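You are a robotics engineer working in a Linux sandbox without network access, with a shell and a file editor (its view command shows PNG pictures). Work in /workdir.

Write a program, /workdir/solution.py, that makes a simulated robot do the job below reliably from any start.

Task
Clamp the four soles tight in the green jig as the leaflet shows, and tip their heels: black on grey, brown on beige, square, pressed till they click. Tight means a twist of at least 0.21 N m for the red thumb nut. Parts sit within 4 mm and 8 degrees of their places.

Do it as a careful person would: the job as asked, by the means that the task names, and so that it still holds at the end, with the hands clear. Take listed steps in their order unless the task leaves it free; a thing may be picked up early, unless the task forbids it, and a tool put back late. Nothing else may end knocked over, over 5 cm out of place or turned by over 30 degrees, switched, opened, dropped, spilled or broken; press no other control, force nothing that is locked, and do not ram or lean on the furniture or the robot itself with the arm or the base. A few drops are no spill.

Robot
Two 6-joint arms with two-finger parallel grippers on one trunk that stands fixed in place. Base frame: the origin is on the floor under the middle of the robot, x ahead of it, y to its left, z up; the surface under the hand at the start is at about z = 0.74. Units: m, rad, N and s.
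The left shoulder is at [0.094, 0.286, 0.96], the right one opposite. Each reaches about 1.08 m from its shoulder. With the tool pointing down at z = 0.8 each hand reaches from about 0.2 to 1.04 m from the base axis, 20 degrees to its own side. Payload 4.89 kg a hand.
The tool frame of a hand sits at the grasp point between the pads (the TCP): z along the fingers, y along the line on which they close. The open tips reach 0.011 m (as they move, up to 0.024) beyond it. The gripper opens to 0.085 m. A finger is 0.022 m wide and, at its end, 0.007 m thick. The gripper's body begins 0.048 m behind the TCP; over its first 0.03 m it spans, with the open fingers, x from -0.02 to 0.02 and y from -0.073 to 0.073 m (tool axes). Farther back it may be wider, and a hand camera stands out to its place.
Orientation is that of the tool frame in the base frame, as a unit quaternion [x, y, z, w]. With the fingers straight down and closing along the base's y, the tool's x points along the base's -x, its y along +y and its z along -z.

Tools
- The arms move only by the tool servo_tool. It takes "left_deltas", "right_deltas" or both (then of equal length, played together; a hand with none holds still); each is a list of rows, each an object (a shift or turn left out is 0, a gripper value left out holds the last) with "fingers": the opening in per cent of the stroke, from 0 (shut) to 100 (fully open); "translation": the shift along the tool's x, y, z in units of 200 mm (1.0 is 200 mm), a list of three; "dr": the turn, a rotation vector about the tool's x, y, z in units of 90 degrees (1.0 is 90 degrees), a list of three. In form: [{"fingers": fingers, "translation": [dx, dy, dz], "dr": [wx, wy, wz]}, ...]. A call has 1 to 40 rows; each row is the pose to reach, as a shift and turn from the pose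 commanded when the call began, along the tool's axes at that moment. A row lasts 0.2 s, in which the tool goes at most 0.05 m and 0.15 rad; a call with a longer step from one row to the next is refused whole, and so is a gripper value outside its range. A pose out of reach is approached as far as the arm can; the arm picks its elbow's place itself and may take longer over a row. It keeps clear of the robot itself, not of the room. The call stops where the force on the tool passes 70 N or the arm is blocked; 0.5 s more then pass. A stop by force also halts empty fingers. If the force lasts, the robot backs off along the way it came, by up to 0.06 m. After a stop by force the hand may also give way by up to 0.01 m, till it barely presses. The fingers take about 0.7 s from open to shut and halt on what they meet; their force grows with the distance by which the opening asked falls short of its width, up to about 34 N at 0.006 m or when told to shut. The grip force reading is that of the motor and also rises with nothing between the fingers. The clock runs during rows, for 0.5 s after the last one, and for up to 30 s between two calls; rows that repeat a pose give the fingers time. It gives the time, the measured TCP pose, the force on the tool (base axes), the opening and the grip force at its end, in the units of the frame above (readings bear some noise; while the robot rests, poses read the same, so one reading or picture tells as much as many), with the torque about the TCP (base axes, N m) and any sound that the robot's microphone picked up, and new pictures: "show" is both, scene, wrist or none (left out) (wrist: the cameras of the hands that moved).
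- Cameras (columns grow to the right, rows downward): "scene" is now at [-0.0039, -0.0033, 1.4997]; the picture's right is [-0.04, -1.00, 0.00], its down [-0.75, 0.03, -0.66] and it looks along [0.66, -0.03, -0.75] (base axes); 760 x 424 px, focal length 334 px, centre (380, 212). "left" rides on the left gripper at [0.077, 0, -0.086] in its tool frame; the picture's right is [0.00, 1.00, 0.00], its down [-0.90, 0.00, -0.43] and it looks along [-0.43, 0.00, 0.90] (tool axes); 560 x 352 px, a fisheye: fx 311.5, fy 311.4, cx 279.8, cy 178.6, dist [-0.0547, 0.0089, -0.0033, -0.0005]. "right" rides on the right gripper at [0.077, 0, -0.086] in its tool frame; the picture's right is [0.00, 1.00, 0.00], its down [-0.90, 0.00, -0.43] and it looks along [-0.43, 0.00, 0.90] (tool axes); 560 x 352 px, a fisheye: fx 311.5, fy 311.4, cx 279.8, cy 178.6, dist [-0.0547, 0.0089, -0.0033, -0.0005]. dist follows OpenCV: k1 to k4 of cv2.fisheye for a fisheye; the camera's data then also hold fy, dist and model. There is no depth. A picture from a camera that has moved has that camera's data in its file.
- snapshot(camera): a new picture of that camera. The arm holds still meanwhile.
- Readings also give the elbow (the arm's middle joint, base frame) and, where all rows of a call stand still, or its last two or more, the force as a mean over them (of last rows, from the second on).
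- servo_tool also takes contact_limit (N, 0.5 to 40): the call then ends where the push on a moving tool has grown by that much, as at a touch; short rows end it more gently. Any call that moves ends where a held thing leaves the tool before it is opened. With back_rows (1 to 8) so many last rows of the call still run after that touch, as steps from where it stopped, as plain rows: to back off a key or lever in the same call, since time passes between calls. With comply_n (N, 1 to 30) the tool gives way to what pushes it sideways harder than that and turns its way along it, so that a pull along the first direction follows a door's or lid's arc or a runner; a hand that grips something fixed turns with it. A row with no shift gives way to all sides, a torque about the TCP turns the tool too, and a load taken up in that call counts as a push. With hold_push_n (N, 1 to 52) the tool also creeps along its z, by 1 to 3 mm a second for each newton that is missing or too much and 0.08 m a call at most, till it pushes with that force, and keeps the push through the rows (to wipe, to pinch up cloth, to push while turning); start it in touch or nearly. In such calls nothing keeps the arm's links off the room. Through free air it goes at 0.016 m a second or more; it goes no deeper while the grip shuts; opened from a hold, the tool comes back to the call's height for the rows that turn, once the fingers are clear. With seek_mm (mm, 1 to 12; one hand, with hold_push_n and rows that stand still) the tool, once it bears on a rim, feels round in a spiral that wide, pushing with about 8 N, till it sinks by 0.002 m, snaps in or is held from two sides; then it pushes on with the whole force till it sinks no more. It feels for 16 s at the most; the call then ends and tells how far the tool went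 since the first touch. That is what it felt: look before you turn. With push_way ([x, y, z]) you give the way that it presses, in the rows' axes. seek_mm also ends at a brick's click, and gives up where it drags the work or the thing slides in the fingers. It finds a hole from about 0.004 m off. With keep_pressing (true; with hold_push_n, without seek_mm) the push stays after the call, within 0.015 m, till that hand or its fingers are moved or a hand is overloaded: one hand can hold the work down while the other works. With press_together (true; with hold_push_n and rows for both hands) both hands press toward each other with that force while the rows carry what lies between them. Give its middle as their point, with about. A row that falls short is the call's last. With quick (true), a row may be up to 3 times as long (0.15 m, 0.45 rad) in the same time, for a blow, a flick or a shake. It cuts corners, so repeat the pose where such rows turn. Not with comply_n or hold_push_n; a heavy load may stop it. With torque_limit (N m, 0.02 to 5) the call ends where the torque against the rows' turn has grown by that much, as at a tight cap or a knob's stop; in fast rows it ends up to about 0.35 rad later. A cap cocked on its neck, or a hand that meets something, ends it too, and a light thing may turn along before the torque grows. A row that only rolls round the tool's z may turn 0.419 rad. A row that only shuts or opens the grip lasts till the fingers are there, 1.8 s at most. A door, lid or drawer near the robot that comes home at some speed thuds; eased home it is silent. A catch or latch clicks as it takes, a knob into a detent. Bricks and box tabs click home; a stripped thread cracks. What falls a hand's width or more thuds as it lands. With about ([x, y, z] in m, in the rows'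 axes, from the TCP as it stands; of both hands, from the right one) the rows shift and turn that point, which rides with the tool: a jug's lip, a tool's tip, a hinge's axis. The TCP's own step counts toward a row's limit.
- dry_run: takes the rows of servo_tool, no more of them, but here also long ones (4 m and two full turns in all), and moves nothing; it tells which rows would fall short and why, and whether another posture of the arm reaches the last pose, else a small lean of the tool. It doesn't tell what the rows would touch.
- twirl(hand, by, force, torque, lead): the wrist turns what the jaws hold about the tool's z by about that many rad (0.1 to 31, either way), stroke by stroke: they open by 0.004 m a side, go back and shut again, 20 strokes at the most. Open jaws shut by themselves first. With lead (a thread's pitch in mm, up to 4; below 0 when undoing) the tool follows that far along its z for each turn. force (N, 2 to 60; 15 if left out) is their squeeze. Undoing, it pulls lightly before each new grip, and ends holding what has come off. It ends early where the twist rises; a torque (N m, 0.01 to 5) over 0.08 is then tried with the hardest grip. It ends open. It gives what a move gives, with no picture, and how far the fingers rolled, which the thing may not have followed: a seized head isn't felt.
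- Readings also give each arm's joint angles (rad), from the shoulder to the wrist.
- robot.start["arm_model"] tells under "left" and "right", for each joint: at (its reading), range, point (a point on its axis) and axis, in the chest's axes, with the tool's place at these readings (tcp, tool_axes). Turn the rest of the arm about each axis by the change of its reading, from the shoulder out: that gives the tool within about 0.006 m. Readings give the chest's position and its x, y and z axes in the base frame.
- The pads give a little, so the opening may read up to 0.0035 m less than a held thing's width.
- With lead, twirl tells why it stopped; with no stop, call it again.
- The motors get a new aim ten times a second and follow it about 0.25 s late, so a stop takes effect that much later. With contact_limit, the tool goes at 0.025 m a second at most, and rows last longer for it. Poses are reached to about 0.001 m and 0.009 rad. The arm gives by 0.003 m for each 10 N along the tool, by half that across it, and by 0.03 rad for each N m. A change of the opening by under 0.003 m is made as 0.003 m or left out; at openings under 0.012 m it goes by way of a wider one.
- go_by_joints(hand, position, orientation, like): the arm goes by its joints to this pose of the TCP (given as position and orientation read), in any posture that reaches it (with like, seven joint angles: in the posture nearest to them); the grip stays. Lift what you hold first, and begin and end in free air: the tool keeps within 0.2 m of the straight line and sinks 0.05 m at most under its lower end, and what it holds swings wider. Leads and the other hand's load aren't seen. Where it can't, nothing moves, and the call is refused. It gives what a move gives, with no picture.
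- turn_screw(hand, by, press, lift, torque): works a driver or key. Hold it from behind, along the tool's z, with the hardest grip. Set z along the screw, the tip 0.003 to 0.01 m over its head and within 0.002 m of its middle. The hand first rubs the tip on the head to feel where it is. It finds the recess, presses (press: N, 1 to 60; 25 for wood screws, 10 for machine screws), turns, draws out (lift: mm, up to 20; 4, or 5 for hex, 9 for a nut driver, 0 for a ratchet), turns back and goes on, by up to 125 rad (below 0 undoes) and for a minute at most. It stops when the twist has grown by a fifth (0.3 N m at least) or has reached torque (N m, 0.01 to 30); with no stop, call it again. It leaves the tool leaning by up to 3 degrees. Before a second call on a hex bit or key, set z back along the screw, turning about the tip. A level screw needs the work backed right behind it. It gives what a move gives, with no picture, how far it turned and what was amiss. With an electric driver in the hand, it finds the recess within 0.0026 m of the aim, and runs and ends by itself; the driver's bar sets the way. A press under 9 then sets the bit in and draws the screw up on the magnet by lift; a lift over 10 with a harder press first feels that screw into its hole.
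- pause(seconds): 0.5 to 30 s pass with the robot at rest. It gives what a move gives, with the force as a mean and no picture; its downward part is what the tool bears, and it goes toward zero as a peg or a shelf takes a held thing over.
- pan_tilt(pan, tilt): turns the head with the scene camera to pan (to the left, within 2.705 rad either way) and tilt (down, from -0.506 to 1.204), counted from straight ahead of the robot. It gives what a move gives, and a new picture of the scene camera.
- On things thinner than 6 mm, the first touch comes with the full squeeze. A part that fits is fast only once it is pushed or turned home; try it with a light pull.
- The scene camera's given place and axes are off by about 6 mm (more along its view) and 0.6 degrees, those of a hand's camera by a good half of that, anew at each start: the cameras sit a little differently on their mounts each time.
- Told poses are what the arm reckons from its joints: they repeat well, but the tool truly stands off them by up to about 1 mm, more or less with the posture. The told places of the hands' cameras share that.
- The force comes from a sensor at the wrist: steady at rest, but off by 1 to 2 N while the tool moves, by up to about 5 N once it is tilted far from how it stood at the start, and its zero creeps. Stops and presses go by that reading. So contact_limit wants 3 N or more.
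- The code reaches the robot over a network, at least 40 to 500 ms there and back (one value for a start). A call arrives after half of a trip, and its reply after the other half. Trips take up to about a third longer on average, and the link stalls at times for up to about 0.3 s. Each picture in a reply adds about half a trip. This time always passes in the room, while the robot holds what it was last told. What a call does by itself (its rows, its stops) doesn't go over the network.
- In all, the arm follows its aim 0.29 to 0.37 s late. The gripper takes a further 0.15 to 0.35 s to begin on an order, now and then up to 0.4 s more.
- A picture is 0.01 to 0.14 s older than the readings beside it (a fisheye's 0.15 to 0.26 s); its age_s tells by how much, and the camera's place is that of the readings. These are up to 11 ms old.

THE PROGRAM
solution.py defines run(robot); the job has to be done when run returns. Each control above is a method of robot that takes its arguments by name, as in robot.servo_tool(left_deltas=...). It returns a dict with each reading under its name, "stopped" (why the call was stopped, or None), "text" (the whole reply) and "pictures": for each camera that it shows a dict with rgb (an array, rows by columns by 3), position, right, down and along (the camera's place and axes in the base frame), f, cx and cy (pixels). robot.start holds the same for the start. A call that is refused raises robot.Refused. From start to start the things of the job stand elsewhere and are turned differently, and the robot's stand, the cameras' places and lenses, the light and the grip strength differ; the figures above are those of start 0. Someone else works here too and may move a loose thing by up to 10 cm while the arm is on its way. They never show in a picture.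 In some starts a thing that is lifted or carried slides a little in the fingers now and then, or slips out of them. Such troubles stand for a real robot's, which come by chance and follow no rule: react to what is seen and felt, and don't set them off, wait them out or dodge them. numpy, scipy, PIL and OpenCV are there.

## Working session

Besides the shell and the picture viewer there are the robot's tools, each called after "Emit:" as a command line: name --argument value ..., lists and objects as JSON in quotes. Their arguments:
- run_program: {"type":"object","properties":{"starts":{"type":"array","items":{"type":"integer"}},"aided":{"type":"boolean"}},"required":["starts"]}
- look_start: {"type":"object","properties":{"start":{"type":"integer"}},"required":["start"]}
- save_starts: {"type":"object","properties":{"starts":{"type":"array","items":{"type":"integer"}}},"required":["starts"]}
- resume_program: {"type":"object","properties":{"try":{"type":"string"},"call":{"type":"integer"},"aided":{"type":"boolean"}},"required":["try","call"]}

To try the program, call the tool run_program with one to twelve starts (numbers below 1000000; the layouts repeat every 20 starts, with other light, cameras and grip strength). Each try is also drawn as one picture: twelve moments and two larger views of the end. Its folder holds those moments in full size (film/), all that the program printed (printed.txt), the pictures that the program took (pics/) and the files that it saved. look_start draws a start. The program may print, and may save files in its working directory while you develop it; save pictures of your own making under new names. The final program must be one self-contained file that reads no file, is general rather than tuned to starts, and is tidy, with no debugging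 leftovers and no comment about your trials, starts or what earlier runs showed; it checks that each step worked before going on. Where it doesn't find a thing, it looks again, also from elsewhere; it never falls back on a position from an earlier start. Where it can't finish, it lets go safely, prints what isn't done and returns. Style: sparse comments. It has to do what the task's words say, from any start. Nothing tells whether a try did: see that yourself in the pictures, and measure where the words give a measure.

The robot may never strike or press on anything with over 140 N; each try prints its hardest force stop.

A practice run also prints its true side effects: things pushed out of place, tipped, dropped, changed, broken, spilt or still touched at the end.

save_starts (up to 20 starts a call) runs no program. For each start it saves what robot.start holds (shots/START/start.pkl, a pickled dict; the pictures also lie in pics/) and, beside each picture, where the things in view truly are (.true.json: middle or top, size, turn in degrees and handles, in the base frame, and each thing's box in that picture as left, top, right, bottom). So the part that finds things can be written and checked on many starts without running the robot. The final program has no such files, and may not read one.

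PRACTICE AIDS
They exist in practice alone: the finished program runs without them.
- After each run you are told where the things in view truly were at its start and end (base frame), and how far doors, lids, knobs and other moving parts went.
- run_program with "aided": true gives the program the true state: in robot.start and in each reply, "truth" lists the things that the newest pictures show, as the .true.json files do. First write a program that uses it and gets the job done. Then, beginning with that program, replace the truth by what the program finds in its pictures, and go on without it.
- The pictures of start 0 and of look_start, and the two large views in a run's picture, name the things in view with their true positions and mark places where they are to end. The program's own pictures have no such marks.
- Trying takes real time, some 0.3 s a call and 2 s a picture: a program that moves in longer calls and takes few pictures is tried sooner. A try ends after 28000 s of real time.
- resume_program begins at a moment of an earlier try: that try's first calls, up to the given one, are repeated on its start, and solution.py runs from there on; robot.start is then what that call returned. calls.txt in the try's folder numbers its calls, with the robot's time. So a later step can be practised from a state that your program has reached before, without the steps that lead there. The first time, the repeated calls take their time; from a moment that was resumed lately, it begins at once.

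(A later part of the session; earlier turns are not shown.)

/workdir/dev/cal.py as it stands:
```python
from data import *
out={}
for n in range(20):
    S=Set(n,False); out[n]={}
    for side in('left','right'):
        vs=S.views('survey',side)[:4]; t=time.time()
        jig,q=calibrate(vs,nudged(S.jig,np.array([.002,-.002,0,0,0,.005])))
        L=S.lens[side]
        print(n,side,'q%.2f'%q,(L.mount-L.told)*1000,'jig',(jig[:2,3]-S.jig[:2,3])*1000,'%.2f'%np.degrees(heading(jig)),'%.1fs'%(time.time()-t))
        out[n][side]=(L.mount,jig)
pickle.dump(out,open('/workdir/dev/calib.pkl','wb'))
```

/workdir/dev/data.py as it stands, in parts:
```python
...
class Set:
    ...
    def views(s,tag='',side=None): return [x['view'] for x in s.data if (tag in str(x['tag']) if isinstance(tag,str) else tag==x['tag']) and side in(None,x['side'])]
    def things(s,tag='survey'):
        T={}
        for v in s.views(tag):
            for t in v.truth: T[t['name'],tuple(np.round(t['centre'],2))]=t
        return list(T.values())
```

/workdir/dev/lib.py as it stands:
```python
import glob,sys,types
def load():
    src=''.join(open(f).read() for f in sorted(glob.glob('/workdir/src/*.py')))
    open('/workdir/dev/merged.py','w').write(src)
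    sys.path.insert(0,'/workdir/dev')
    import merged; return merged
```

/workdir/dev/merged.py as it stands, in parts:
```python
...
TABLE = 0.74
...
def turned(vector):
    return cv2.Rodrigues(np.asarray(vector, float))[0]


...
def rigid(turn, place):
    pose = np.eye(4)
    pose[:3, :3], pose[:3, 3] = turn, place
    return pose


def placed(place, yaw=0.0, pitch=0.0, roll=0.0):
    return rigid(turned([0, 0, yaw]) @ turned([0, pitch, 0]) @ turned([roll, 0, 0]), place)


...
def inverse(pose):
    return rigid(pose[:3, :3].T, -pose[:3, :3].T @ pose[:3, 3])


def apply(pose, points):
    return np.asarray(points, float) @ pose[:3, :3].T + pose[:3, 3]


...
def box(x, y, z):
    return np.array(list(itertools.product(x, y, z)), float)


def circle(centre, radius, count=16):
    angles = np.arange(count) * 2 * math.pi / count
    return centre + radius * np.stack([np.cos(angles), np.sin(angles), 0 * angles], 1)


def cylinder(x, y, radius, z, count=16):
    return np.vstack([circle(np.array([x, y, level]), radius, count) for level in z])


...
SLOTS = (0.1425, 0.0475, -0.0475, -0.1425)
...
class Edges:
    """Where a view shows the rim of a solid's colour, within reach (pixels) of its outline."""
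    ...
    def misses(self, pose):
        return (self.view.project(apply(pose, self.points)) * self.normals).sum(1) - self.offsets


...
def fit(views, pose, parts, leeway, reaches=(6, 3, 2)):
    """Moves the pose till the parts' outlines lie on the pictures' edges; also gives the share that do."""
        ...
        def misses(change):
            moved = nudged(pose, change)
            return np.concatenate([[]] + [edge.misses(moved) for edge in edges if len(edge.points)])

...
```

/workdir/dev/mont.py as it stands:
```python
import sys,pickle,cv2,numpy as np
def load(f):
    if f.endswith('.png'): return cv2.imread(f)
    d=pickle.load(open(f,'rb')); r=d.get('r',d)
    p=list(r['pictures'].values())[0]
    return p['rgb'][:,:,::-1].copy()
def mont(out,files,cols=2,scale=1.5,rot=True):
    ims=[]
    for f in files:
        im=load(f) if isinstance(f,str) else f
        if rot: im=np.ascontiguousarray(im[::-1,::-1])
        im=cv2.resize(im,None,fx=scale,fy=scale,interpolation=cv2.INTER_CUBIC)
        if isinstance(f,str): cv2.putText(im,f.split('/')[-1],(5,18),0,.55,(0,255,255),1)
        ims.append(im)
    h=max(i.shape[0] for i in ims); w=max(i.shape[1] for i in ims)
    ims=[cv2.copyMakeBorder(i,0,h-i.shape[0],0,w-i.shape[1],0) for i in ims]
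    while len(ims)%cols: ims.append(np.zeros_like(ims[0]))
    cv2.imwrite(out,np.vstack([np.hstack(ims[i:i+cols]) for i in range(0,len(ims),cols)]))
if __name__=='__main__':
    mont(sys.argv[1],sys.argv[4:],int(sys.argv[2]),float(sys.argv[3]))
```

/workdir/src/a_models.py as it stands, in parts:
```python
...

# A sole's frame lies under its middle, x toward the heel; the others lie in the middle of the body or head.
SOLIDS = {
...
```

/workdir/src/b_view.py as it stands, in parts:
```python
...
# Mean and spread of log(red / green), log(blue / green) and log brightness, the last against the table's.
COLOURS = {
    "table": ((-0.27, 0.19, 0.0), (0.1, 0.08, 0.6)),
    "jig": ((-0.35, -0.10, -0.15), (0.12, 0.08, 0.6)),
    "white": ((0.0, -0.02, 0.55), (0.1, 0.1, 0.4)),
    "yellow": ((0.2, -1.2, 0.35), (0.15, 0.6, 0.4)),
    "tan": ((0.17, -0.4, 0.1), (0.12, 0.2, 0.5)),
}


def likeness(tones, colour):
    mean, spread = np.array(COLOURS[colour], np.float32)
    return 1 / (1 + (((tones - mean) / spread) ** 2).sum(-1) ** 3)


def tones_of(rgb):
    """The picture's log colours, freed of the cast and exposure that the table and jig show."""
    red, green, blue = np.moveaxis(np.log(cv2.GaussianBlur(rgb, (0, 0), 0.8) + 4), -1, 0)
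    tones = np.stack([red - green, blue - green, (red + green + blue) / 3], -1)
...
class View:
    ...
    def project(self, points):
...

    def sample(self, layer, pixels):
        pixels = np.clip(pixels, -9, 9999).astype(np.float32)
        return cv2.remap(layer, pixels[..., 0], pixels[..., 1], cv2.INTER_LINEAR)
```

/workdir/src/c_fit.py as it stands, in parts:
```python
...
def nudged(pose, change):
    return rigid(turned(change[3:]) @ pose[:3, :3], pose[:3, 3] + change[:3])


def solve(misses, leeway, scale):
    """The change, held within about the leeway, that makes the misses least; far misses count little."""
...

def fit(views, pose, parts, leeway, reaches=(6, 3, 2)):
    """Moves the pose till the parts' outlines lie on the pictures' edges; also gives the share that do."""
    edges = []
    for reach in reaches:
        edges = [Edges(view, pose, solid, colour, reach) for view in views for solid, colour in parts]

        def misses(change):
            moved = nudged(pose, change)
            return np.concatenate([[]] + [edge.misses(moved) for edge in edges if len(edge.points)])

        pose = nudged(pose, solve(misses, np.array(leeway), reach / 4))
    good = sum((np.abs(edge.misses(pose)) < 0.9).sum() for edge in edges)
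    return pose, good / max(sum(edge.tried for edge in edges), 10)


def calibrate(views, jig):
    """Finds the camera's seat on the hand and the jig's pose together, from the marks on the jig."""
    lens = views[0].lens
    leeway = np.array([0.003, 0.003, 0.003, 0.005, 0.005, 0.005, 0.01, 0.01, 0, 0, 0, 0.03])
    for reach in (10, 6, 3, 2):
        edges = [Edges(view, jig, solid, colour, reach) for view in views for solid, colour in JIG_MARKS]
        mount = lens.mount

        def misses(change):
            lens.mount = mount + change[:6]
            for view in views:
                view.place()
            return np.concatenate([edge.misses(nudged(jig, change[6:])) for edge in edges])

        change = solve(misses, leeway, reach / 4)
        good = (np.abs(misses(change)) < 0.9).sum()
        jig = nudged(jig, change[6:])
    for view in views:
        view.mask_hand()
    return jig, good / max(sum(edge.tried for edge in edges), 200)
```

```bash
cd /workdir; cat > dev/t.py <<'E'
from data import *
ims=[]
for n in (2,7,13,19):
    S=Set(n)
    for tag in('clamp bar','red thumb','left grey','right beige'):
        ims.append(S.views(tag)[0].rgb[:,:,::-1].astype(np.uint8))
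mont('v/m.png',ims,4,.85)
print([t for t in S.things() if 'holder' in t['name'] or 'leaflet' in t['name'] or 'nut' in t['name']][:4])
E
python3 dev/t.py
```

```text
[{'name': 'red thumb nut', 'centre': [0.76, 0.353, 0.749], 'size': [0.03, 0.03, 0.019], 'yaw': 29.0, 'tilt': 0, 'foot_top_z': [0.74, 0.759]}, {'name': 'red thumb nut', 'centre': [0.898, 0.248, 0.749], 'size': [0.03, 0.03, 0.019], 'yaw': 128.0, 'tilt': 0, 'foot_top_z': [0.74, 0.759]}, {'name': 'tipping leaflet', 'centre': [0.983, -0.037, 0.873], 'size': [0.42, 0.193, 0.265], 'yaw': -90.0, 'tilt': 0, 'foot_top_z': [0.74, 1.005]}, {'name': 'tip holder', 'centre': [0.808, -0.426, 0.753], 'size': [0.16, 0.04, 0.026], 'yaw': -97.0, 'tilt': 0, 'foot_top_z': [0.74, 0.766]}]
```

View /workdir/v/m.png

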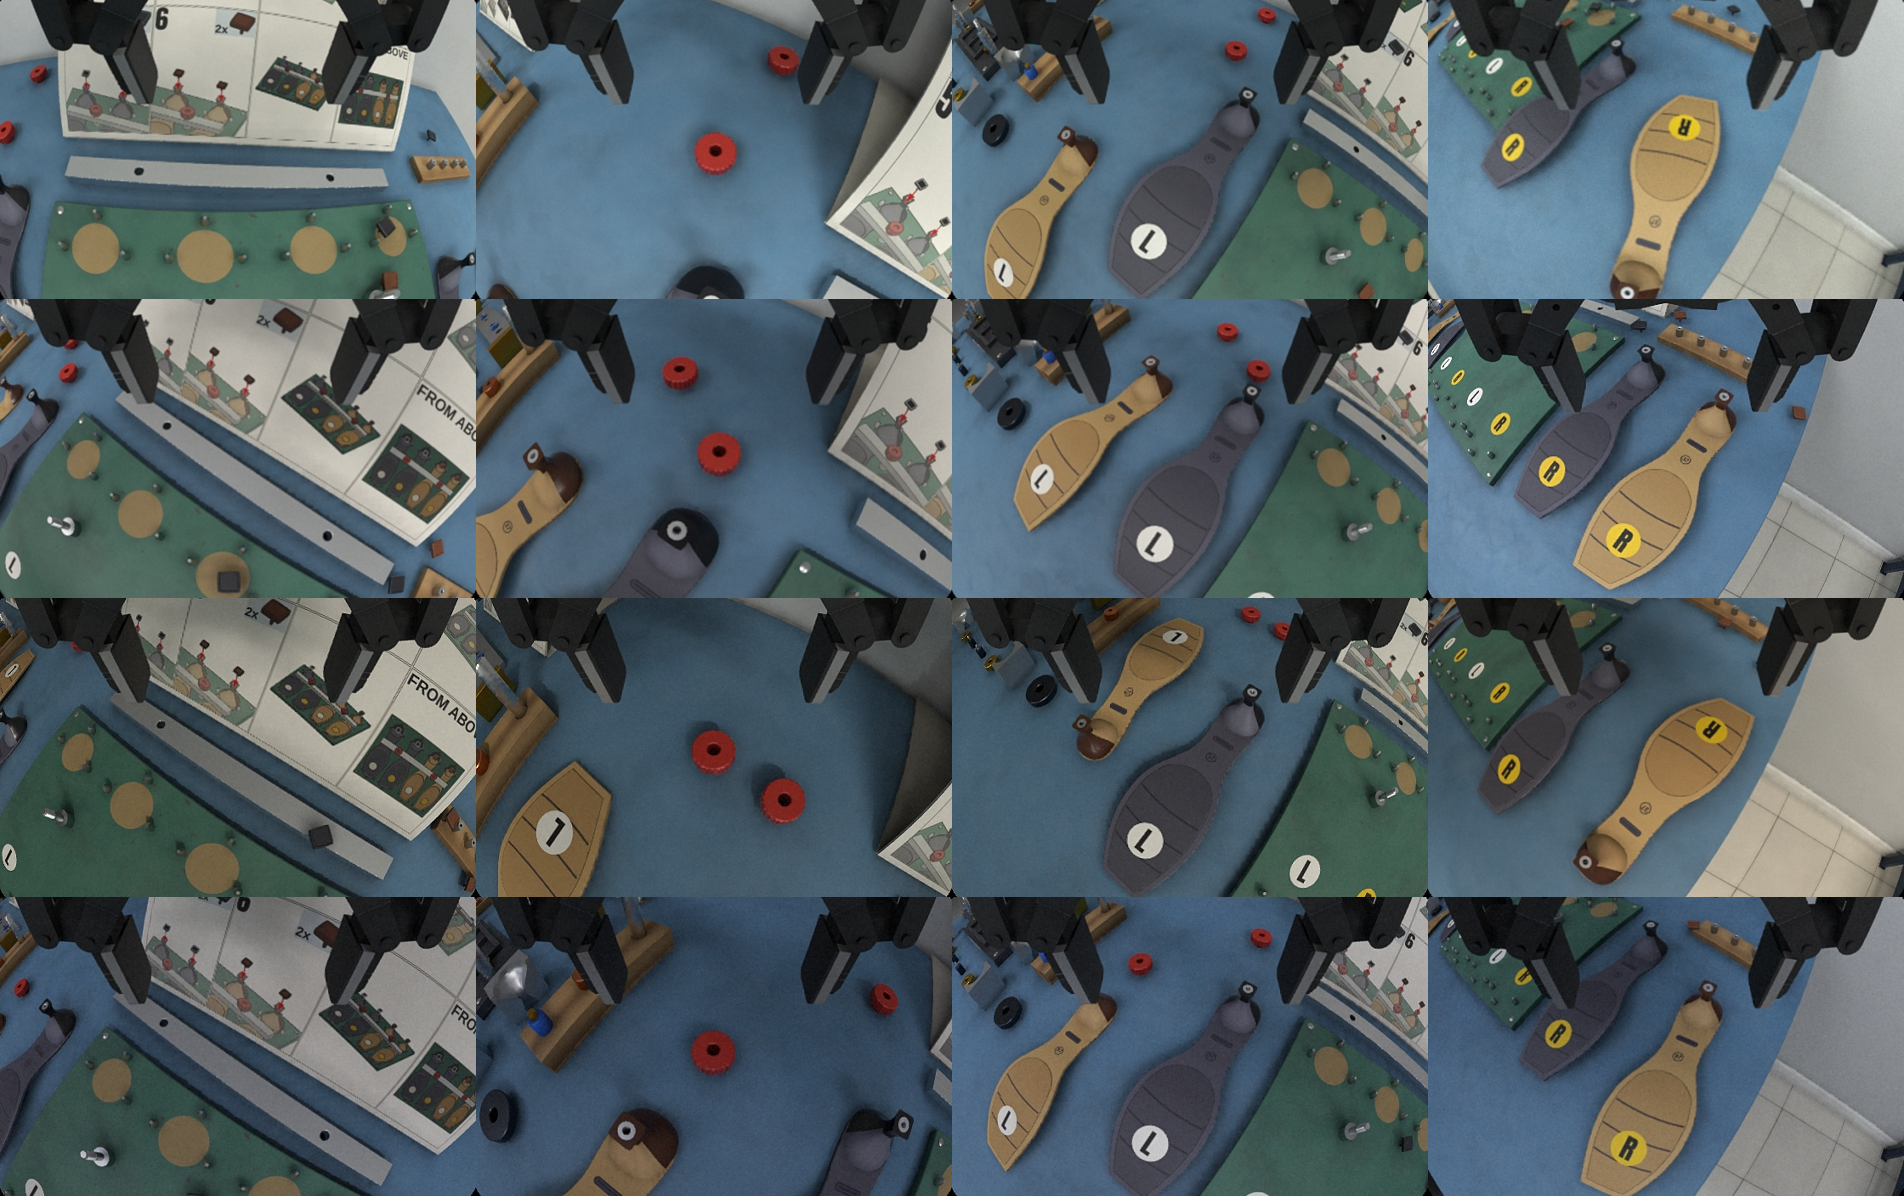

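```bash
cd /workdir; cat > dev/t.py <<'E'
from data import *
from collections import defaultdict
C=defaultdict(list); ims=[]
for n in range(20):
    S=Set(n)
    for v in S.views():
        def add(name,pts):
            px=v.project(pts)[None]
            if v.sample(v.open,px).min()>.9 and np.linalg.norm(pts[0]-v.eye)<.42 and (px[0]>8).all() and (px[0]<[552,344]).all(): C[name].append(np.median(v.sample(v.tones,px)[0],0))
        for y,c in zip(SLOTS,('white','yellow')*2):
            add(c,apply(S.jig,circle(np.array([-.109,y,0]),.0135))); add('tan',apply(S.jig,circle(np.array([.0618,y,0]),.015))); add('jig',apply(S.jig,circle(np.array([-.05,y,0]),.02)))
        for t in v.truth:
            P=placed(t['centre'],np.radians(t['yaw'])); nm=t['name']; top=t['foot_top_z'][1]-t['centre'][2]
            if t['tilt']>3: continue
            if 'peg tip' in nm: add(nm[:5],apply(P,circle(np.array([0,0,top]),.004)))
            elif 'red thumb' in nm:
                add('red',apply(P,circle(np.array([0,0,top]),.009)))
                d=P[:3,3]-v.eye; el=np.degrees(np.arctan2(-d[2],np.hypot(*d[:2])))
                px=v.project(P[:3,3])
                if el<48 and np.linalg.norm(d)<.33 and len(ims)<12 and v.sample(v.open,px[None,None])>.9 and 30<px[0]<530 and 30<px[1]<320: ims.append(cv2.resize(cv2.getRectSubPix(v.rgb,(50,50),tuple(px))[:,:,::-1],(250,250),interpolation=cv2.INTER_CUBIC).clip(0,255).astype(np.uint8))
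            elif 'sandal' in nm:
                k=nm.split()[1]; add(k,apply(P,circle(np.array([.02,0,-.017]),.015))); add('ring',apply(P,circle(np.array([-.1055,0,.023]),.0038))); add('heel'+k,apply(P,circle(np.array([-.1055,0,.023]),.007)))
            elif 'clamp bar' in nm:
                for x in(-.13,0,.13): add('bar',apply(P,circle(np.array([x,0,.007]),.006)))
            elif 'tip holder' in nm: add('wood',apply(P,circle(np.array([0,0,-.001]),.007)))
        add('paper',apply(S.jig,np.array([[.182,y,-.004] for y in np.linspace(-.02,.02,5)])))
for k,a in C.items():
    a=np.array(a); print(k.ljust(9),len(a),np.percentile(a,3,0),np.median(a,0),np.percentile(a,97,0))
mont('v/m.png',ims,6,1)
E
python3 dev/t.py
```

```text
white     309 [-0.06 -0.04  0.6 ] [ 0.01 -0.02  0.71] [0.04 0.   0.84]
jig       716 [-0.4  -0.12 -0.31] [-0.34 -0.1  -0.15] [-0.2  -0.07  0.15]
yellow    319 [ 0.08 -1.38  0.1 ] [ 0.16 -1.08  0.22] [ 0.2  -0.86  0.41]
tan       919 [ 0.12 -0.33 -0.16] [ 0.16 -0.32  0.09] [ 0.18 -0.3   0.23]
grey      333 [-0.    0.08 -0.54] [ 0.02  0.12 -0.32] [ 0.04  0.14 -0.03]
ring      686 [-0.03 -0.03 -0.21] [0.01 0.01 0.18] [0.07 0.04 0.79]
brown     402 [ 0.33 -0.32 -0.6 ] [ 0.44 -0.28 -0.38] [ 0.49 -0.15 -0.04]
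bar       668 [-0.02 -0.03  0.05] [ 0.01 -0.    0.33] [0.03 0.02 0.59]
paper     173 [-0.1  -0.05 -0.01] [ 0.   -0.02  0.36] [0.05 0.08 0.63]
heelgrey  406 [-0.16  0.01 -1.02] [-0.03  0.07 -0.5 ] [0.03 0.15 0.25]
beige     240 [ 0.19 -0.41  0.04] [ 0.22 -0.38  0.16] [ 0.26 -0.32  0.4 ]
heelbeige 261 [ 0.05 -0.2  -0.69] [ 0.16 -0.03 -0.35] [0.38 0.04 0.24]
red       283 [ 0.96 -0.15 -0.63] [ 1.12 -0.11 -0.39] [ 1.25 -0.06 -0.22]
black     430 [-0.02  0.02 -0.93] [ 0.01  0.06 -0.71] [ 0.04  0.09 -0.27]
wood      169 [ 0.2  -0.35 -0.21] [ 0.22 -0.33  0.06] [ 0.24 -0.29  0.26]
```

View /workdir/v/m.png

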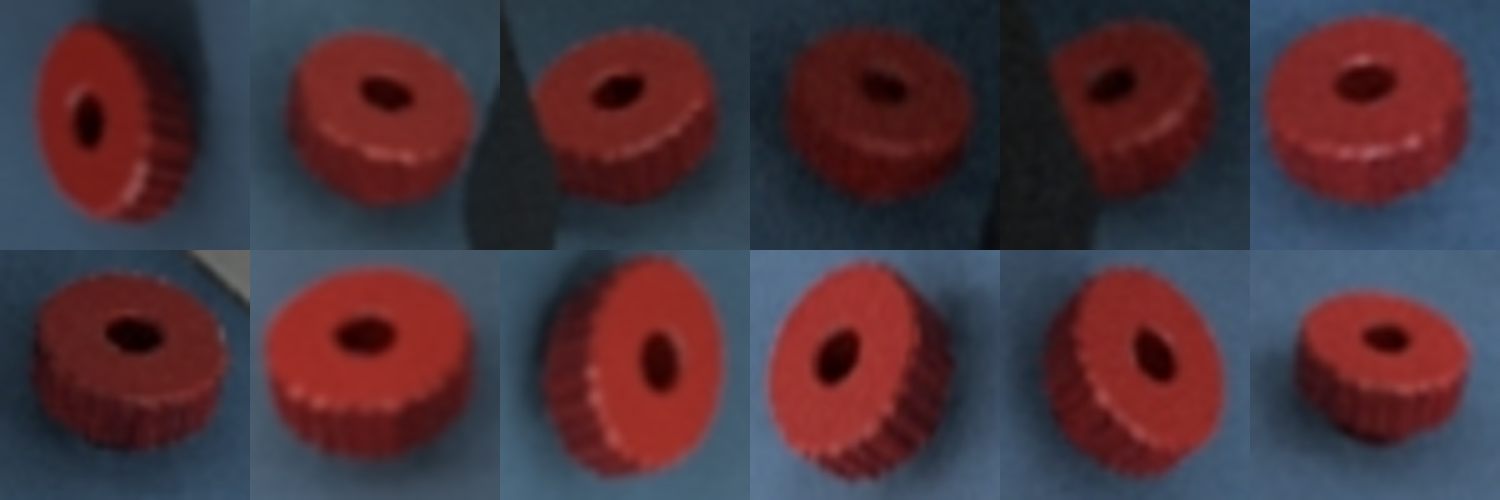

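```bash
cd /workdir; python3 - <<'E'
s=open('src/b_view.py').read()
a=s.index('COLOURS = {'); b=s.index('def likeness')
s=s[:a]+'''COLOURS = {
    "table": ((-0.27, 0.19, 0.0), (0.13, 0.1, 1.1)),
    "jig": ((-0.35, -0.10, -0.15), (0.17, 0.09, 0.9)),
    "white": ((0.0, -0.02, 0.65), (0.1, 0.09, 0.45)),
    "yellow": ((0.16, -1.1, 0.25), (0.17, 0.55, 0.5)),
    "tan": ((0.16, -0.32, 0.05), (0.1, 0.11, 0.55)),
    "beige": ((0.22, -0.36, 0.05), (0.1, 0.13, 0.7)),
    "grey": ((0.02, 0.12, -0.3), (0.09, 0.07, 0.5)),
    "steel": ((0.0, 0.0, 0.3), (0.09, 0.08, 0.6)),
    "black": ((0.01, 0.05, -0.85), (0.12, 0.1, 0.7)),
    "brown": ((0.45, -0.27, -0.5), (0.18, 0.18, 0.7)),
    "red": ((1.1, -0.1, -0.5), (0.5, 0.25, 0.9)),
    "hole": ((0.0, 0.05, -1.5), (0.3, 0.3, 1.2)),
}


'''+s[b:]
open('src/b_view.py','w').write(s)
E
cat > dev/t.py <<'E'
from data import *
from collections import defaultdict
R=defaultdict(list)
free=[.005,.005,.005,0,0,0]
def best(vs,P,mk,radii,colour,reaches=(8,4,2)):
    out=[]
    for r in radii:
        Q,q=fit(vs,P,[(mk(r),colour)],free,reaches)
        e=[Edges(v,Q,mk(r),colour,2) for v in vs]
        m=np.concatenate([x.misses(Q)*np.linalg.norm(v.eye-Q[:3,3])/311 for x,v in zip(e,vs)])
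        return Q,q,r-np.median(m) if len(m) else np.nan
for n in range(0,20):
    S=Set(n)
    for t in S.things():
        P=placed(t['centre'],np.radians(t['yaw'])); nm=t['name']
        if t['tilt']>0: continue
        side='left' if('red' in nm or 'bar' in nm or nm.startswith('left')) else 'right'
        vs=[v for v in S.views('',side) if np.linalg.norm(v.eye-P[:3,3])<.33]
        def rec(key,local,r,colour,mk=lambda r:cylinder(0,0,r,[0],32),**k):
            Q,q,rr=best(vs,P@placed(local),mk,[r],colour,**k)
            if q>.6: R[key].append(np.r_[apply(inverse(P),Q[:3,3]),rr]*1000)
        if 'sandal' in nm:
            rec(nm[:10]+' label',[.0705,0,-.017],.017,'white' if 'left' in nm else 'yellow'); rec(nm[:10]+' ring',[-.1055,0,.023],.0055,'steel',reaches=(3,2,2))
        if 'clamp bar' in nm:
            rec('hole+',[.095,0,.007],.005,'hole',reaches=(4,2,2)); rec('hole-',[-.095,0,.007],.005,'hole',reaches=(4,2,2))
        if 'red thumb' in nm:
            for h in(.010,.012,.014): rec('nut%g'%h,[0,0,.0095],.015,'red',mk=lambda r:cylinder(0,0,r,[0,-h],32))
        if 'tip holder' in nm:
            for x in(-.054,-.018,.018,.054): rec('socket%g'%x,[x,0,.013],.005,'steel',reaches=(5,3,2))
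        if 'peg tip' in nm:
            rec(nm[:5],[0,0,.006],.009,nm[:5],mk=lambda r:box((-r,r),(-r,r),(-.0025,.0025)))
for k,a in R.items():
    a=np.array(a); print(k.ljust(18),len(a),np.nanmedian(a,0),np.nanstd(a,0))
E
python3 dev/t.py
```

```text
left grey  label   20 [70.01  0.99 -7.19 17.09] [0.6  0.5  0.42 0.1 ]
left grey  ring    19 [-105.86    1.59   22.66    5.34] [0.67 0.82 0.43 0.08]
right grey label   19 [70.22 -1.07 -6.92 17.09] [0.45 0.67 0.42 0.07]
right grey ring    19 [-105.53   -1.62   22.63    5.37] [0.54 0.57 0.41 0.07]
left beige label   20 [70.16  0.9  -7.19 16.96] [0.45 0.47 0.32 0.16]
left beige ring    20 [-105.63    1.27   22.65    5.3 ] [0.44 0.74 0.33 0.09]
right beig label   19 [70.53 -1.06 -7.18 16.91] [0.44 0.73 0.47 0.11]
right beig ring    19 [-105.36   -1.15   22.5     5.37] [0.56 0.88 0.7  0.08]
nut0.01            40 [-0.01 -0.12  8.63 14.84] [0.54 0.52 0.33 0.07]
nut0.012           40 [-0.02 -0.14  8.77 14.72] [0.55 0.53 0.35 0.07]
nut0.014           30 [ 0.05 -0.14  8.63 14.77] [0.55 0.53 0.28 0.07]
black              33 [-0.01  0.    5.78  8.69] [0.52 0.49 0.4  0.05]
brown              22 [ 0.1  -0.08  5.48  8.66] [0.37 0.51 0.33 0.07]
socket-0.054       20 [-54.12  -0.22  12.42   5.32] [0.64 0.42 0.43 0.08]
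socket-0.018       20 [-17.98  -0.3   12.67   5.34] [0.58 0.45 0.61 0.06]
socket0.018        19 [17.94 -0.29 12.56  5.38] [0.51 0.37 0.73 0.06]
socket0.054        20 [53.89 -0.26 12.78  5.36] [0.59 0.44 0.8  0.06]
hole+              13 [95.46  0.33  5.17  4.42] [0.5  0.92 0.82 0.09]
hole-              16 [-95.41   0.48   5.57   4.52] [0.59 0.61 0.65 0.1 ]
```

```bash
cd /workdir
cat > dev/t.py <<'E'
from data import *
ims=[]
S=Set(5)
for t in S.things():
    nm=t['name']
    if 'beige sandal' not in nm: continue
    P=placed(t['centre'],np.radians(t['yaw'])+np.pi); P[2,3]=.74
    xs,ys=np.arange(-.14,.14,.00025),np.arange(-.05,.05,.00025)
    for z in(.016,.006):
        g=apply(P,np.stack(np.broadcast_arrays(xs[None],-ys[:,None],z),-1))
        vs=S.views(nm); im=sum(v.sample(v.rgb,v.project(g)) for v in vs)/len(vs)
        im=np.ascontiguousarray(im[:,:,::-1]).astype(np.uint8)
        for x in range(-140,140,10): cv2.line(im,((x+140)*4,0),((x+140)*4,12 if x%50 else 400),(0,0,255))
        for y in range(-50,50,10): cv2.line(im,(0,(y+50)*4),(1120 if y%20==0 else 10,(y+50)*4),(0,0,255))
        ims.append(im)
cv2.imwrite('v/m.png',np.vstack(ims[:3]))
E
python3 dev/t.py
```

```text
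(no output)
```

View /workdir/v/m.png

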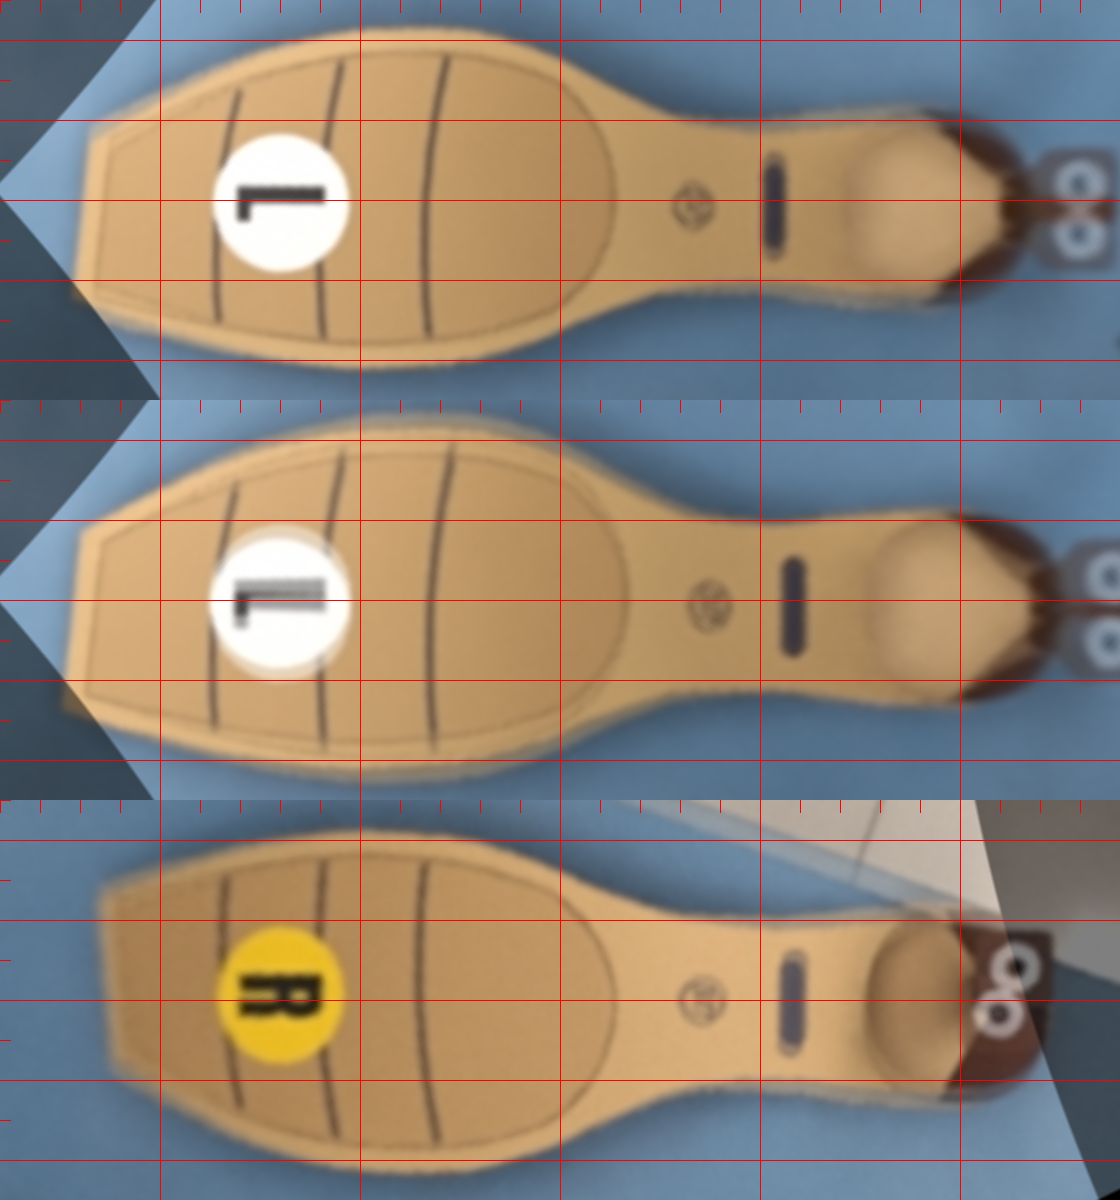

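```bash
cd /workdir; python3 - <<'E'
s=open('src/a_models.py').read()
a=s.index("# A sole's frame")
s=s[:a]+'''RING = np.array([0.1056, 0, 0.0457])
LABEL = np.array([-0.0702, 0, 0.016])
SOLE_WIDTHS = ((-0.119, 0.021), (-0.09, 0.033), (-0.07, 0.039), (-0.045, 0.043), (-0.02, 0.041), (0.0, 0.033),
               (0.025, 0.023), (0.05, 0.022), (0.09, 0.025), (0.11, 0.021), (0.125, 0.009))


class Thing:
    """A loose thing: solids to keep clear of, parts whose outlines are fitted, marks that a top view shows.

    Leeway tells how far its pose may give in a fit, and levels at what heights its frame is sought.
    """
    cell, yaws, levels = 0.004, [0.0], [TABLE]
    leeway = (0.005, 0.005, 0.003, 0.0, 0.0, 0.1)

    def __init__(self, name):
        self.name, self.pose = name, None

    @property
    def place(self):
        return self.pose[:3, 3]

    def standing(self):
        return [] if self.pose is None else [apply(self.pose, solid) for solid in self.solids]


class Sole(Thing):
    """Its frame lies under its middle, x toward the heel."""
    yaws, levels = np.radians(np.arange(0, 360, 4)), [TABLE + 0.004]
    leeway = (0.005, 0.005, 0.005, 0.003, 0.05, 0.05)
    solids = [np.vstack([box([x], (-width, width), (0, 0.016)) for x, width in SOLE_WIDTHS[first:last]])
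              for first, last in ((0, 6), (5, 7), (6, 11))]
    solids += [cylinder(0.1, 0, 0.023, (0, 0.026)), box((0.097, 0.114), (-0.0085, 0.0085), (0, RING[2]))]

    def __init__(self, hand, colour, slot):
        super().__init__(f"{hand} {colour} sole")
        self.colour, self.slot = colour, slot
        label = circle(LABEL, 0.017, 32), "white" if hand == "left" else "yellow"
        self.parts = [label, (circle(RING, 0.00535), "steel")]
        rim = [(x, side * width, 0.016) for side in (1, -1) for x, width in SOLE_WIDTHS[:9][::side]]
        self.marks = [(np.array(rim), colour), label]


class Bar(Thing):
    yaws, levels = np.radians(np.arange(0, 180, 2)), [TABLE + 0.007]
    leeway = (0.005, 0.005, 0.005, 0.03, 0.03, 0.05)
    solids = [box((-0.175, 0.175), (-0.012, 0.012), (-0.007, 0.007))]
    parts = marks = [(solids[0], "steel")]


class Nut(Thing):
    """Its frame lies in the middle of the knurled wheel."""
    cell, levels = 0.002, [TABLE + 0.0128, TABLE + 0.035]
    leeway = (0.005, 0.005, 0.008, 0.0, 0.0, 0.0)
    solids = [cylinder(0, 0, 0.015, (-0.006, 0.0062), 24), cylinder(0, 0, 0.009, (-0.0128, 0))]
    parts = marks = [(cylinder(0, 0, 0.0148, (-0.0057, 0.0057), 32), "red")]


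class Tip(Thing):
    """Its frame lies in the middle of the square head."""
    cell, yaws, levels = 0.002, np.radians([0, 30, 60]), TABLE + np.array([0.004, 0.015, 0.027, 0.04])
    leeway = (0.005, 0.005, 0.008, 0.0, 0.0, 0.3)
    solids = [box((-0.009, 0.009), (-0.009, 0.009), (-0.0025, 0.0025)), cylinder(0, 0, 0.0015, (-0.0145, 0), 8)]

    def __init__(self, colour):
        super().__init__(f"{colour} tip")
        self.colour = colour
        head = np.vstack([box((-x, x), (-y, y), (-0.002, 0.002)) for x, y in ((0.0088, 0.0078), (0.0078, 0.0088))])
        self.parts = self.marks = [(head, colour)]


class Holder(Thing):
    yaws = np.radians(np.arange(0, 180, 5))
    solids = [box((-0.08, 0.08), (-0.02, 0.02), (0, 0.012))]
    solids += [cylinder(x, 0, 0.0054, (0, 0.026)) for x in (-0.054, -0.018, 0.018, 0.054)]
    marks = [(solids[0], "beige")]
    parts = marks + [(socket[16:], "steel") for socket in solids[1:]]


class Leaflet(Thing):
    """Its frame lies in the middle of its front foot."""
    yaws = np.radians(np.arange(-30, 31, 2))
    leeway = (0.005, 0.005, 0.0, 0.0, 0.0, 0.03)
    solids = [box((0.193 * part, 0.2), (-0.21, 0.21), (0, 0.265 * (part + 0.0125))) for part in np.arange(0, 1, 0.0125)]
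    marks = [(box((0, 0.04), (-0.21, 0.21), [0.002]), "steel")]
    parts = [(np.vstack([box([0.193 * part], (-0.21, 0.21), [0.265 * part]) for part in (0, 0.15)]), "steel")]
'''
open('src/a_models.py','w').write(s)
s=open('src/c_fit.py').read()
s=s.replace("return rigid(turned(change[3:]) @ pose[:3, :3], pose[:3, 3] + change[:3])","return pose @ rigid(turned(change[3:]), change[:3])")
a=s.index('def fit('); b=s.index('def calibrate')
s=s[:a]+'''def fit(views, pose, parts, leeway, reaches=(6, 3, 2)):
    """Moves the pose till the parts' outlines lie on the pictures' edges; also gives the share that do."""
    for reach in reaches:
        edges = [[Edges(view, pose, solid, colour, reach) for view in views] for solid, colour in parts]
        found = [edge for part in edges for edge in part if len(edge.points)]
        if not found:
            return pose, 0.0
        change = solve(lambda change: np.concatenate([edge.misses(nudged(pose, change)) for edge in found]),
                       np.array(leeway), reach / 4)
        pose = nudged(pose, change)
    return pose, np.mean([support(part, pose) for part in edges])


def support(edges, pose):
    good = sum((1 / (1 + edge.misses(pose) ** 4)).sum() for edge in edges)
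    return good / max(sum(edge.tried for edge in edges), 10)


'''+s[b:]
s=s.replace('''        good = (np.abs(misses(change)) < 0.9).sum()
''','''        misses(change)
''').replace("return jig, good / max(sum(edge.tried for edge in edges), 200)","return jig, support(edges, jig)")
open('src/c_fit.py','w').write(s)
s=open('src/b_view.py').read()
s=s.replace('''    def sample(self''','''    def shows(self, points):
        return self.sample(self.open, self.project(points)[None])[0]

    def sample(self''')
open('src/b_view.py','w').write(s)
E
cat > src/c_search.py <<'E'


# ---------------------------------------------------------------- searching

class Plan:
    """Views laid over each other as a map of the table between two corners."""

    def __init__(self, views, low, high, cell):
        self.views, self.low, self.cell, self.laid = views, np.array(low[:2]), cell, {}
        self.xs, self.ys = (np.arange(low[axis], high[axis], cell) for axis in (0, 1))

    def lay(self, height):
        """For each view, its tones at this height and how much they count."""
        if height not in self.laid:
            grid = np.stack(np.broadcast_arrays(self.xs[:, None], self.ys, height), -1)
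            self.laid = {height: []}
            for view in self.views:
                pixels = view.project(grid)
                weight = view.sample(view.open, pixels) / ((grid - view.eye) ** 2).sum(-1) ** 2
                self.laid[height].append((view.sample(view.tones, pixels), weight.astype(np.float32)))
        return self.laid[height]

    def layer(self, colour, height):
        laid = self.lay(height)
        return sum(likeness(tones, colour) * weight for tones, weight in laid) / (sum(weight for _, weight in laid) + 1e-3)

    def stencil(self, corners, yaw):
        """Weighs what lies inside the outline against a band round it."""
        if len(np.unique(corners[:, 2])) > 1 or len(corners) == 4:
            corners = corners[cv2.convexHull(corners[:, :2].astype(np.float32), returnPoints=False)[:, 0]]
        corners = apply(placed([0, 0, 0], yaw), corners)[:, 1::-1] / self.cell
        half = int(np.abs(corners).max()) + 5
        inside = np.zeros((2 * half + 1,) * 2, np.float32)
        cv2.fillPoly(inside, [np.rint((corners + half) * 16).astype(np.int32)], 1, shift=4)
        band = cv2.dilate(inside, np.ones((7, 7))) - inside
        return inside / inside.sum() - 0.7 * band / band.sum()

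    def matches(self, marks, yaws, levels, least, most=8):
        """Poses at which the marks show, best first."""
        best = np.zeros((len(self.xs), len(self.ys)), np.float32)
        how = np.zeros(best.shape + (2,))
        for level in levels:
            layers = [self.layer(colour, level + corners[:, 2].max()) for corners, colour in marks]
            for yaw in yaws:
                score = np.min([cv2.filter2D(layer, -1, self.stencil(corners, yaw), borderType=cv2.BORDER_CONSTANT)
                                for layer, (corners, _) in zip(layers, marks)], 0)
                how[score > best] = level, yaw
                best = np.maximum(best, score)
        peaks = np.argwhere((best == cv2.dilate(best, np.ones((11, 11)))) & (best > least))
        peaks = sorted(map(tuple, peaks), key=lambda peak: -best[peak])[:most]
        return [(placed([self.xs[i], self.ys[j], how[i, j, 0]], how[i, j, 1]), best[i, j]) for i, j in peaks]


def nearest_views(views, thing, pose, count=6):
    """The closest of the views that show the thing at this pose."""
    middles = apply(pose, [solid.mean(0) for solid, _ in thing.parts])
    views = [view for view in views if view.shows(middles).max() > 0.5]
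    return sorted(views, key=lambda view: np.linalg.norm(view.eye - middles.mean(0)))[:count]
E
cat > dev/ev1.py <<'E'
from data import *
def mk(): return [Sole('left','grey',0),Sole('right','grey',1),Sole('left','beige',2),Sole('right','beige',3),Bar('bar'),Nut('nut'),Tip('black'),Tip('brown'),Holder('holder'),Leaflet('leaflet')]
def truths(S,th):
    key={'bar':'clamp bar','nut':'red thumb','holder':'tip holder','leaflet':'tipping leaflet','black tip':'black peg','brown tip':'brown peg'}.get(th.name,th.name[:-5])
    out=[]
    for t in S.things():
        if key not in t['name']: continue
        P=placed(t['centre'],np.radians(t['yaw']))
        if isinstance(th,Sole): P=P@placed([0,.0012 if 'left' in th.name else -.0012,-.023],np.pi)
        if isinstance(th,Nut): P=P@placed([0,0,.0033])
        if isinstance(th,Tip): P=P@placed([0,0,.006])
        if isinstance(th,Holder): P=P@placed([0,0,-.013])
        if isinstance(th,Leaflet): P=P@placed([0,0,0],np.pi/2)@placed([-.0965,0,-.1325])
        out.append(P)
    return out
if __name__=='__main__':
  for n in map(int,sys.argv[1:]):
    S=Set(n); vs=S.views('survey'); o=S.jig[:3,3]; t0=time.time()
    plans={c:Plan(vs,o+[-.4,-.6,0],o+[.45,.62,0],c) for c in(.002,.004)}
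    print('==',n)
    for th in mk():
        T=truths(S,th); line=th.name.ljust(16)
        for P,sc in plans[th.cell].matches(th.marks,th.yaws,th.levels,.2,5):
            Q,q=fit(nearest_views(vs,th,P),P,th.parts,th.leeway,(8,4,2,2))
            d=min([np.linalg.norm(Q[:3,3]-t[:3,3]) for t in T]+[9])
            line+=' [%.2f q%.2f %s]'%(sc,q,'e%.1f'%(d*1000) if d<.02 else 'FALSE %.2f,%.2f'%tuple(Q[:2,3]-o[:2]))
        print(line,'' if T else 'no truth')
    print('%.1fs'%(time.time()-t0))
E
python3 dev/ev1.py 0 9 13
```

```text
== 0
left grey sole   [0.64 q0.85 e0.5] [0.31 q0.45 FALSE -0.15,0.20] [0.26 q0.44 FALSE -0.16,0.31] 
right grey sole  [0.51 q0.48 e9.1] [0.25 q0.46 FALSE -0.14,-0.20] [0.21 q0.45 FALSE -0.16,-0.30] 
left beige sole  [0.58 q0.86 e0.7] [0.29 q0.46 FALSE -0.16,0.32] [0.25 q0.45 FALSE 0.18,-0.26] [0.21 q0.08 FALSE -0.12,-0.42] 
right beige sole [0.52 q0.62 e10.6] [0.26 q0.44 FALSE -0.21,-0.35] [0.23 q0.59 FALSE -0.23,-0.42] 
bar              [0.84 q0.52 e3.3] [0.65 q0.01 FALSE 0.43,-0.43] [0.64 q0.00 FALSE 0.44,0.44] [0.63 q0.00 FALSE 0.44,-0.38] [0.52 q0.38 FALSE 0.38,0.44] 
nut              [0.82 q0.91 e2.4] [0.79 q0.87 e0.7] 
black tip        [0.65 q0.80 e0.7] [0.63 q0.24 FALSE 0.44,0.53] [0.58 q0.76 e0.9] [0.54 q0.39 FALSE 0.38,0.27] [0.53 q0.35 FALSE 0.08,0.26] 
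brown tip        [0.63 q0.62 e1.7] [0.51 q0.44 FALSE 0.07,0.35] [0.47 q0.60 e0.5] [0.39 q0.26 FALSE 0.01,-0.42] 
holder           [0.72 q0.79 e1.7] [0.66 q0.13 FALSE -0.02,0.38] [0.65 q0.07 FALSE 0.05,0.52] [0.60 q0.08 FALSE -0.08,-0.39] [0.59 q0.14 FALSE -0.07,0.35] 
leaflet          [0.64 q0.09 FALSE 0.37,-0.39] [0.64 q0.00 FALSE 0.41,0.40] [0.52 q0.29 FALSE 0.37,0.41] [0.51 q0.46 FALSE 0.37,-0.39] [0.49 q0.53 e9.3] 
15.2s
== 9
left grey sole   [0.64 q0.94 e1.2] [0.31 q0.48 FALSE -0.17,0.22] [0.27 q0.46 FALSE -0.17,0.31] 
right grey sole  [0.41 q0.47 e12.6] [0.26 q0.47 FALSE -0.17,-0.20] [0.23 q0.47 FALSE -0.19,-0.24] [0.22 q0.45 FALSE -0.19,-0.30] 
left beige sole  [0.58 q0.92 e0.6] [0.31 q0.24 FALSE -0.13,-0.44] [0.29 q0.50 FALSE 0.33,0.35] [0.28 q0.49 FALSE 0.33,0.43] [0.21 q0.21 FALSE -0.07,-0.46] 
right beige sole [0.54 q0.66 e5.3] [0.30 q0.44 FALSE 0.02,-0.39] 
bar              [0.79 q0.60 e11.1] [0.66 q0.00 FALSE 0.44,-0.42] [0.61 q0.00 FALSE -0.13,-0.59] [0.61 q0.00 FALSE 0.44,0.41] [0.60 q0.00 FALSE 0.44,-0.33] 
nut              [0.77 q0.90 e1.0] [0.74 q0.86 e0.5] 
black tip        [0.72 q0.62 e8.3] [0.67 q0.70 e1.2] [0.64 q0.00 FALSE 0.32,0.61] [0.60 q0.41 FALSE 0.35,-0.24] [0.59 q0.45 FALSE 0.37,0.61] 
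brown tip        [0.71 q0.84 e0.6] [0.68 q0.82 e1.2] [0.38 q0.29 FALSE 0.09,0.41] [0.34 q0.37 FALSE -0.23,-0.45] [0.26 q0.43 FALSE 0.40,-0.15] 
holder           [0.70 q0.80 e0.7] [0.66 q0.20 FALSE 0.05,0.53] [0.62 q0.14 FALSE 0.18,0.42] [0.57 q0.14 FALSE 0.23,0.42] [0.56 q0.16 FALSE -0.13,-0.45] 
leaflet          [0.64 q0.00 FALSE 0.41,-0.39] [0.63 q0.00 FALSE 0.41,0.39] [0.54 q0.48 e9.0] [0.46 q0.30 FALSE 0.37,-0.39] [0.45 q0.46 FALSE 0.37,0.37] 
13.9s
== 13
left grey sole   [0.67 q0.83 e0.6] [0.30 q0.43 FALSE -0.21,0.24] [0.26 q0.43 FALSE -0.22,0.34] 
right grey sole  [0.49 q0.88 e0.5] [0.24 q0.43 FALSE -0.20,-0.19] 
left beige sole  [0.58 q0.53 e16.0] [0.35 q0.45 FALSE 0.07,0.49] [0.31 q0.21 FALSE 0.02,0.47] [0.31 q0.48 FALSE 0.12,0.39] [0.31 q0.47 FALSE 0.12,0.45] 
right beige sole [0.59 q0.59 e13.5] [0.31 q0.53 FALSE 0.06,-0.43] [0.29 q0.59 FALSE 0.06,-0.40] 
bar              [0.75 q0.42 e12.9] [0.64 q0.00 FALSE 0.44,0.44] [0.62 q0.00 FALSE 0.44,0.41] [0.62 q0.00 FALSE 0.44,-0.39] [0.62 q0.00 FALSE 0.44,-0.42] 
nut              [0.82 q0.91 e1.0] [0.78 q0.80 e0.7] 
black tip        [0.73 q0.40 e3.3] [0.66 q0.79 e0.7] [0.61 q0.43 FALSE 0.34,0.24] [0.55 q0.46 FALSE 0.39,0.19] [0.55 q0.00 FALSE -0.37,0.44] 
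brown tip        [0.77 q0.78 e0.8] [0.66 q0.75 e1.8] [0.36 q0.33 FALSE -0.12,0.39] [0.23 q0.43 FALSE 0.41,-0.15] 
holder           [0.69 q0.79 e1.5] [0.65 q0.13 FALSE -0.03,0.42] [0.62 q0.10 FALSE 0.05,0.52] [0.58 q0.08 FALSE -0.09,-0.39] [0.56 q0.14 FALSE 0.02,0.43] 
leaflet          [0.65 q0.00 FALSE 0.41,-0.39] [0.64 q0.00 FALSE 0.41,0.40] [0.51 q0.51 FALSE 0.37,-0.39] [0.50 q0.53 e7.6] [0.49 q0.39 FALSE 0.37,0.40] 
12.1s
```

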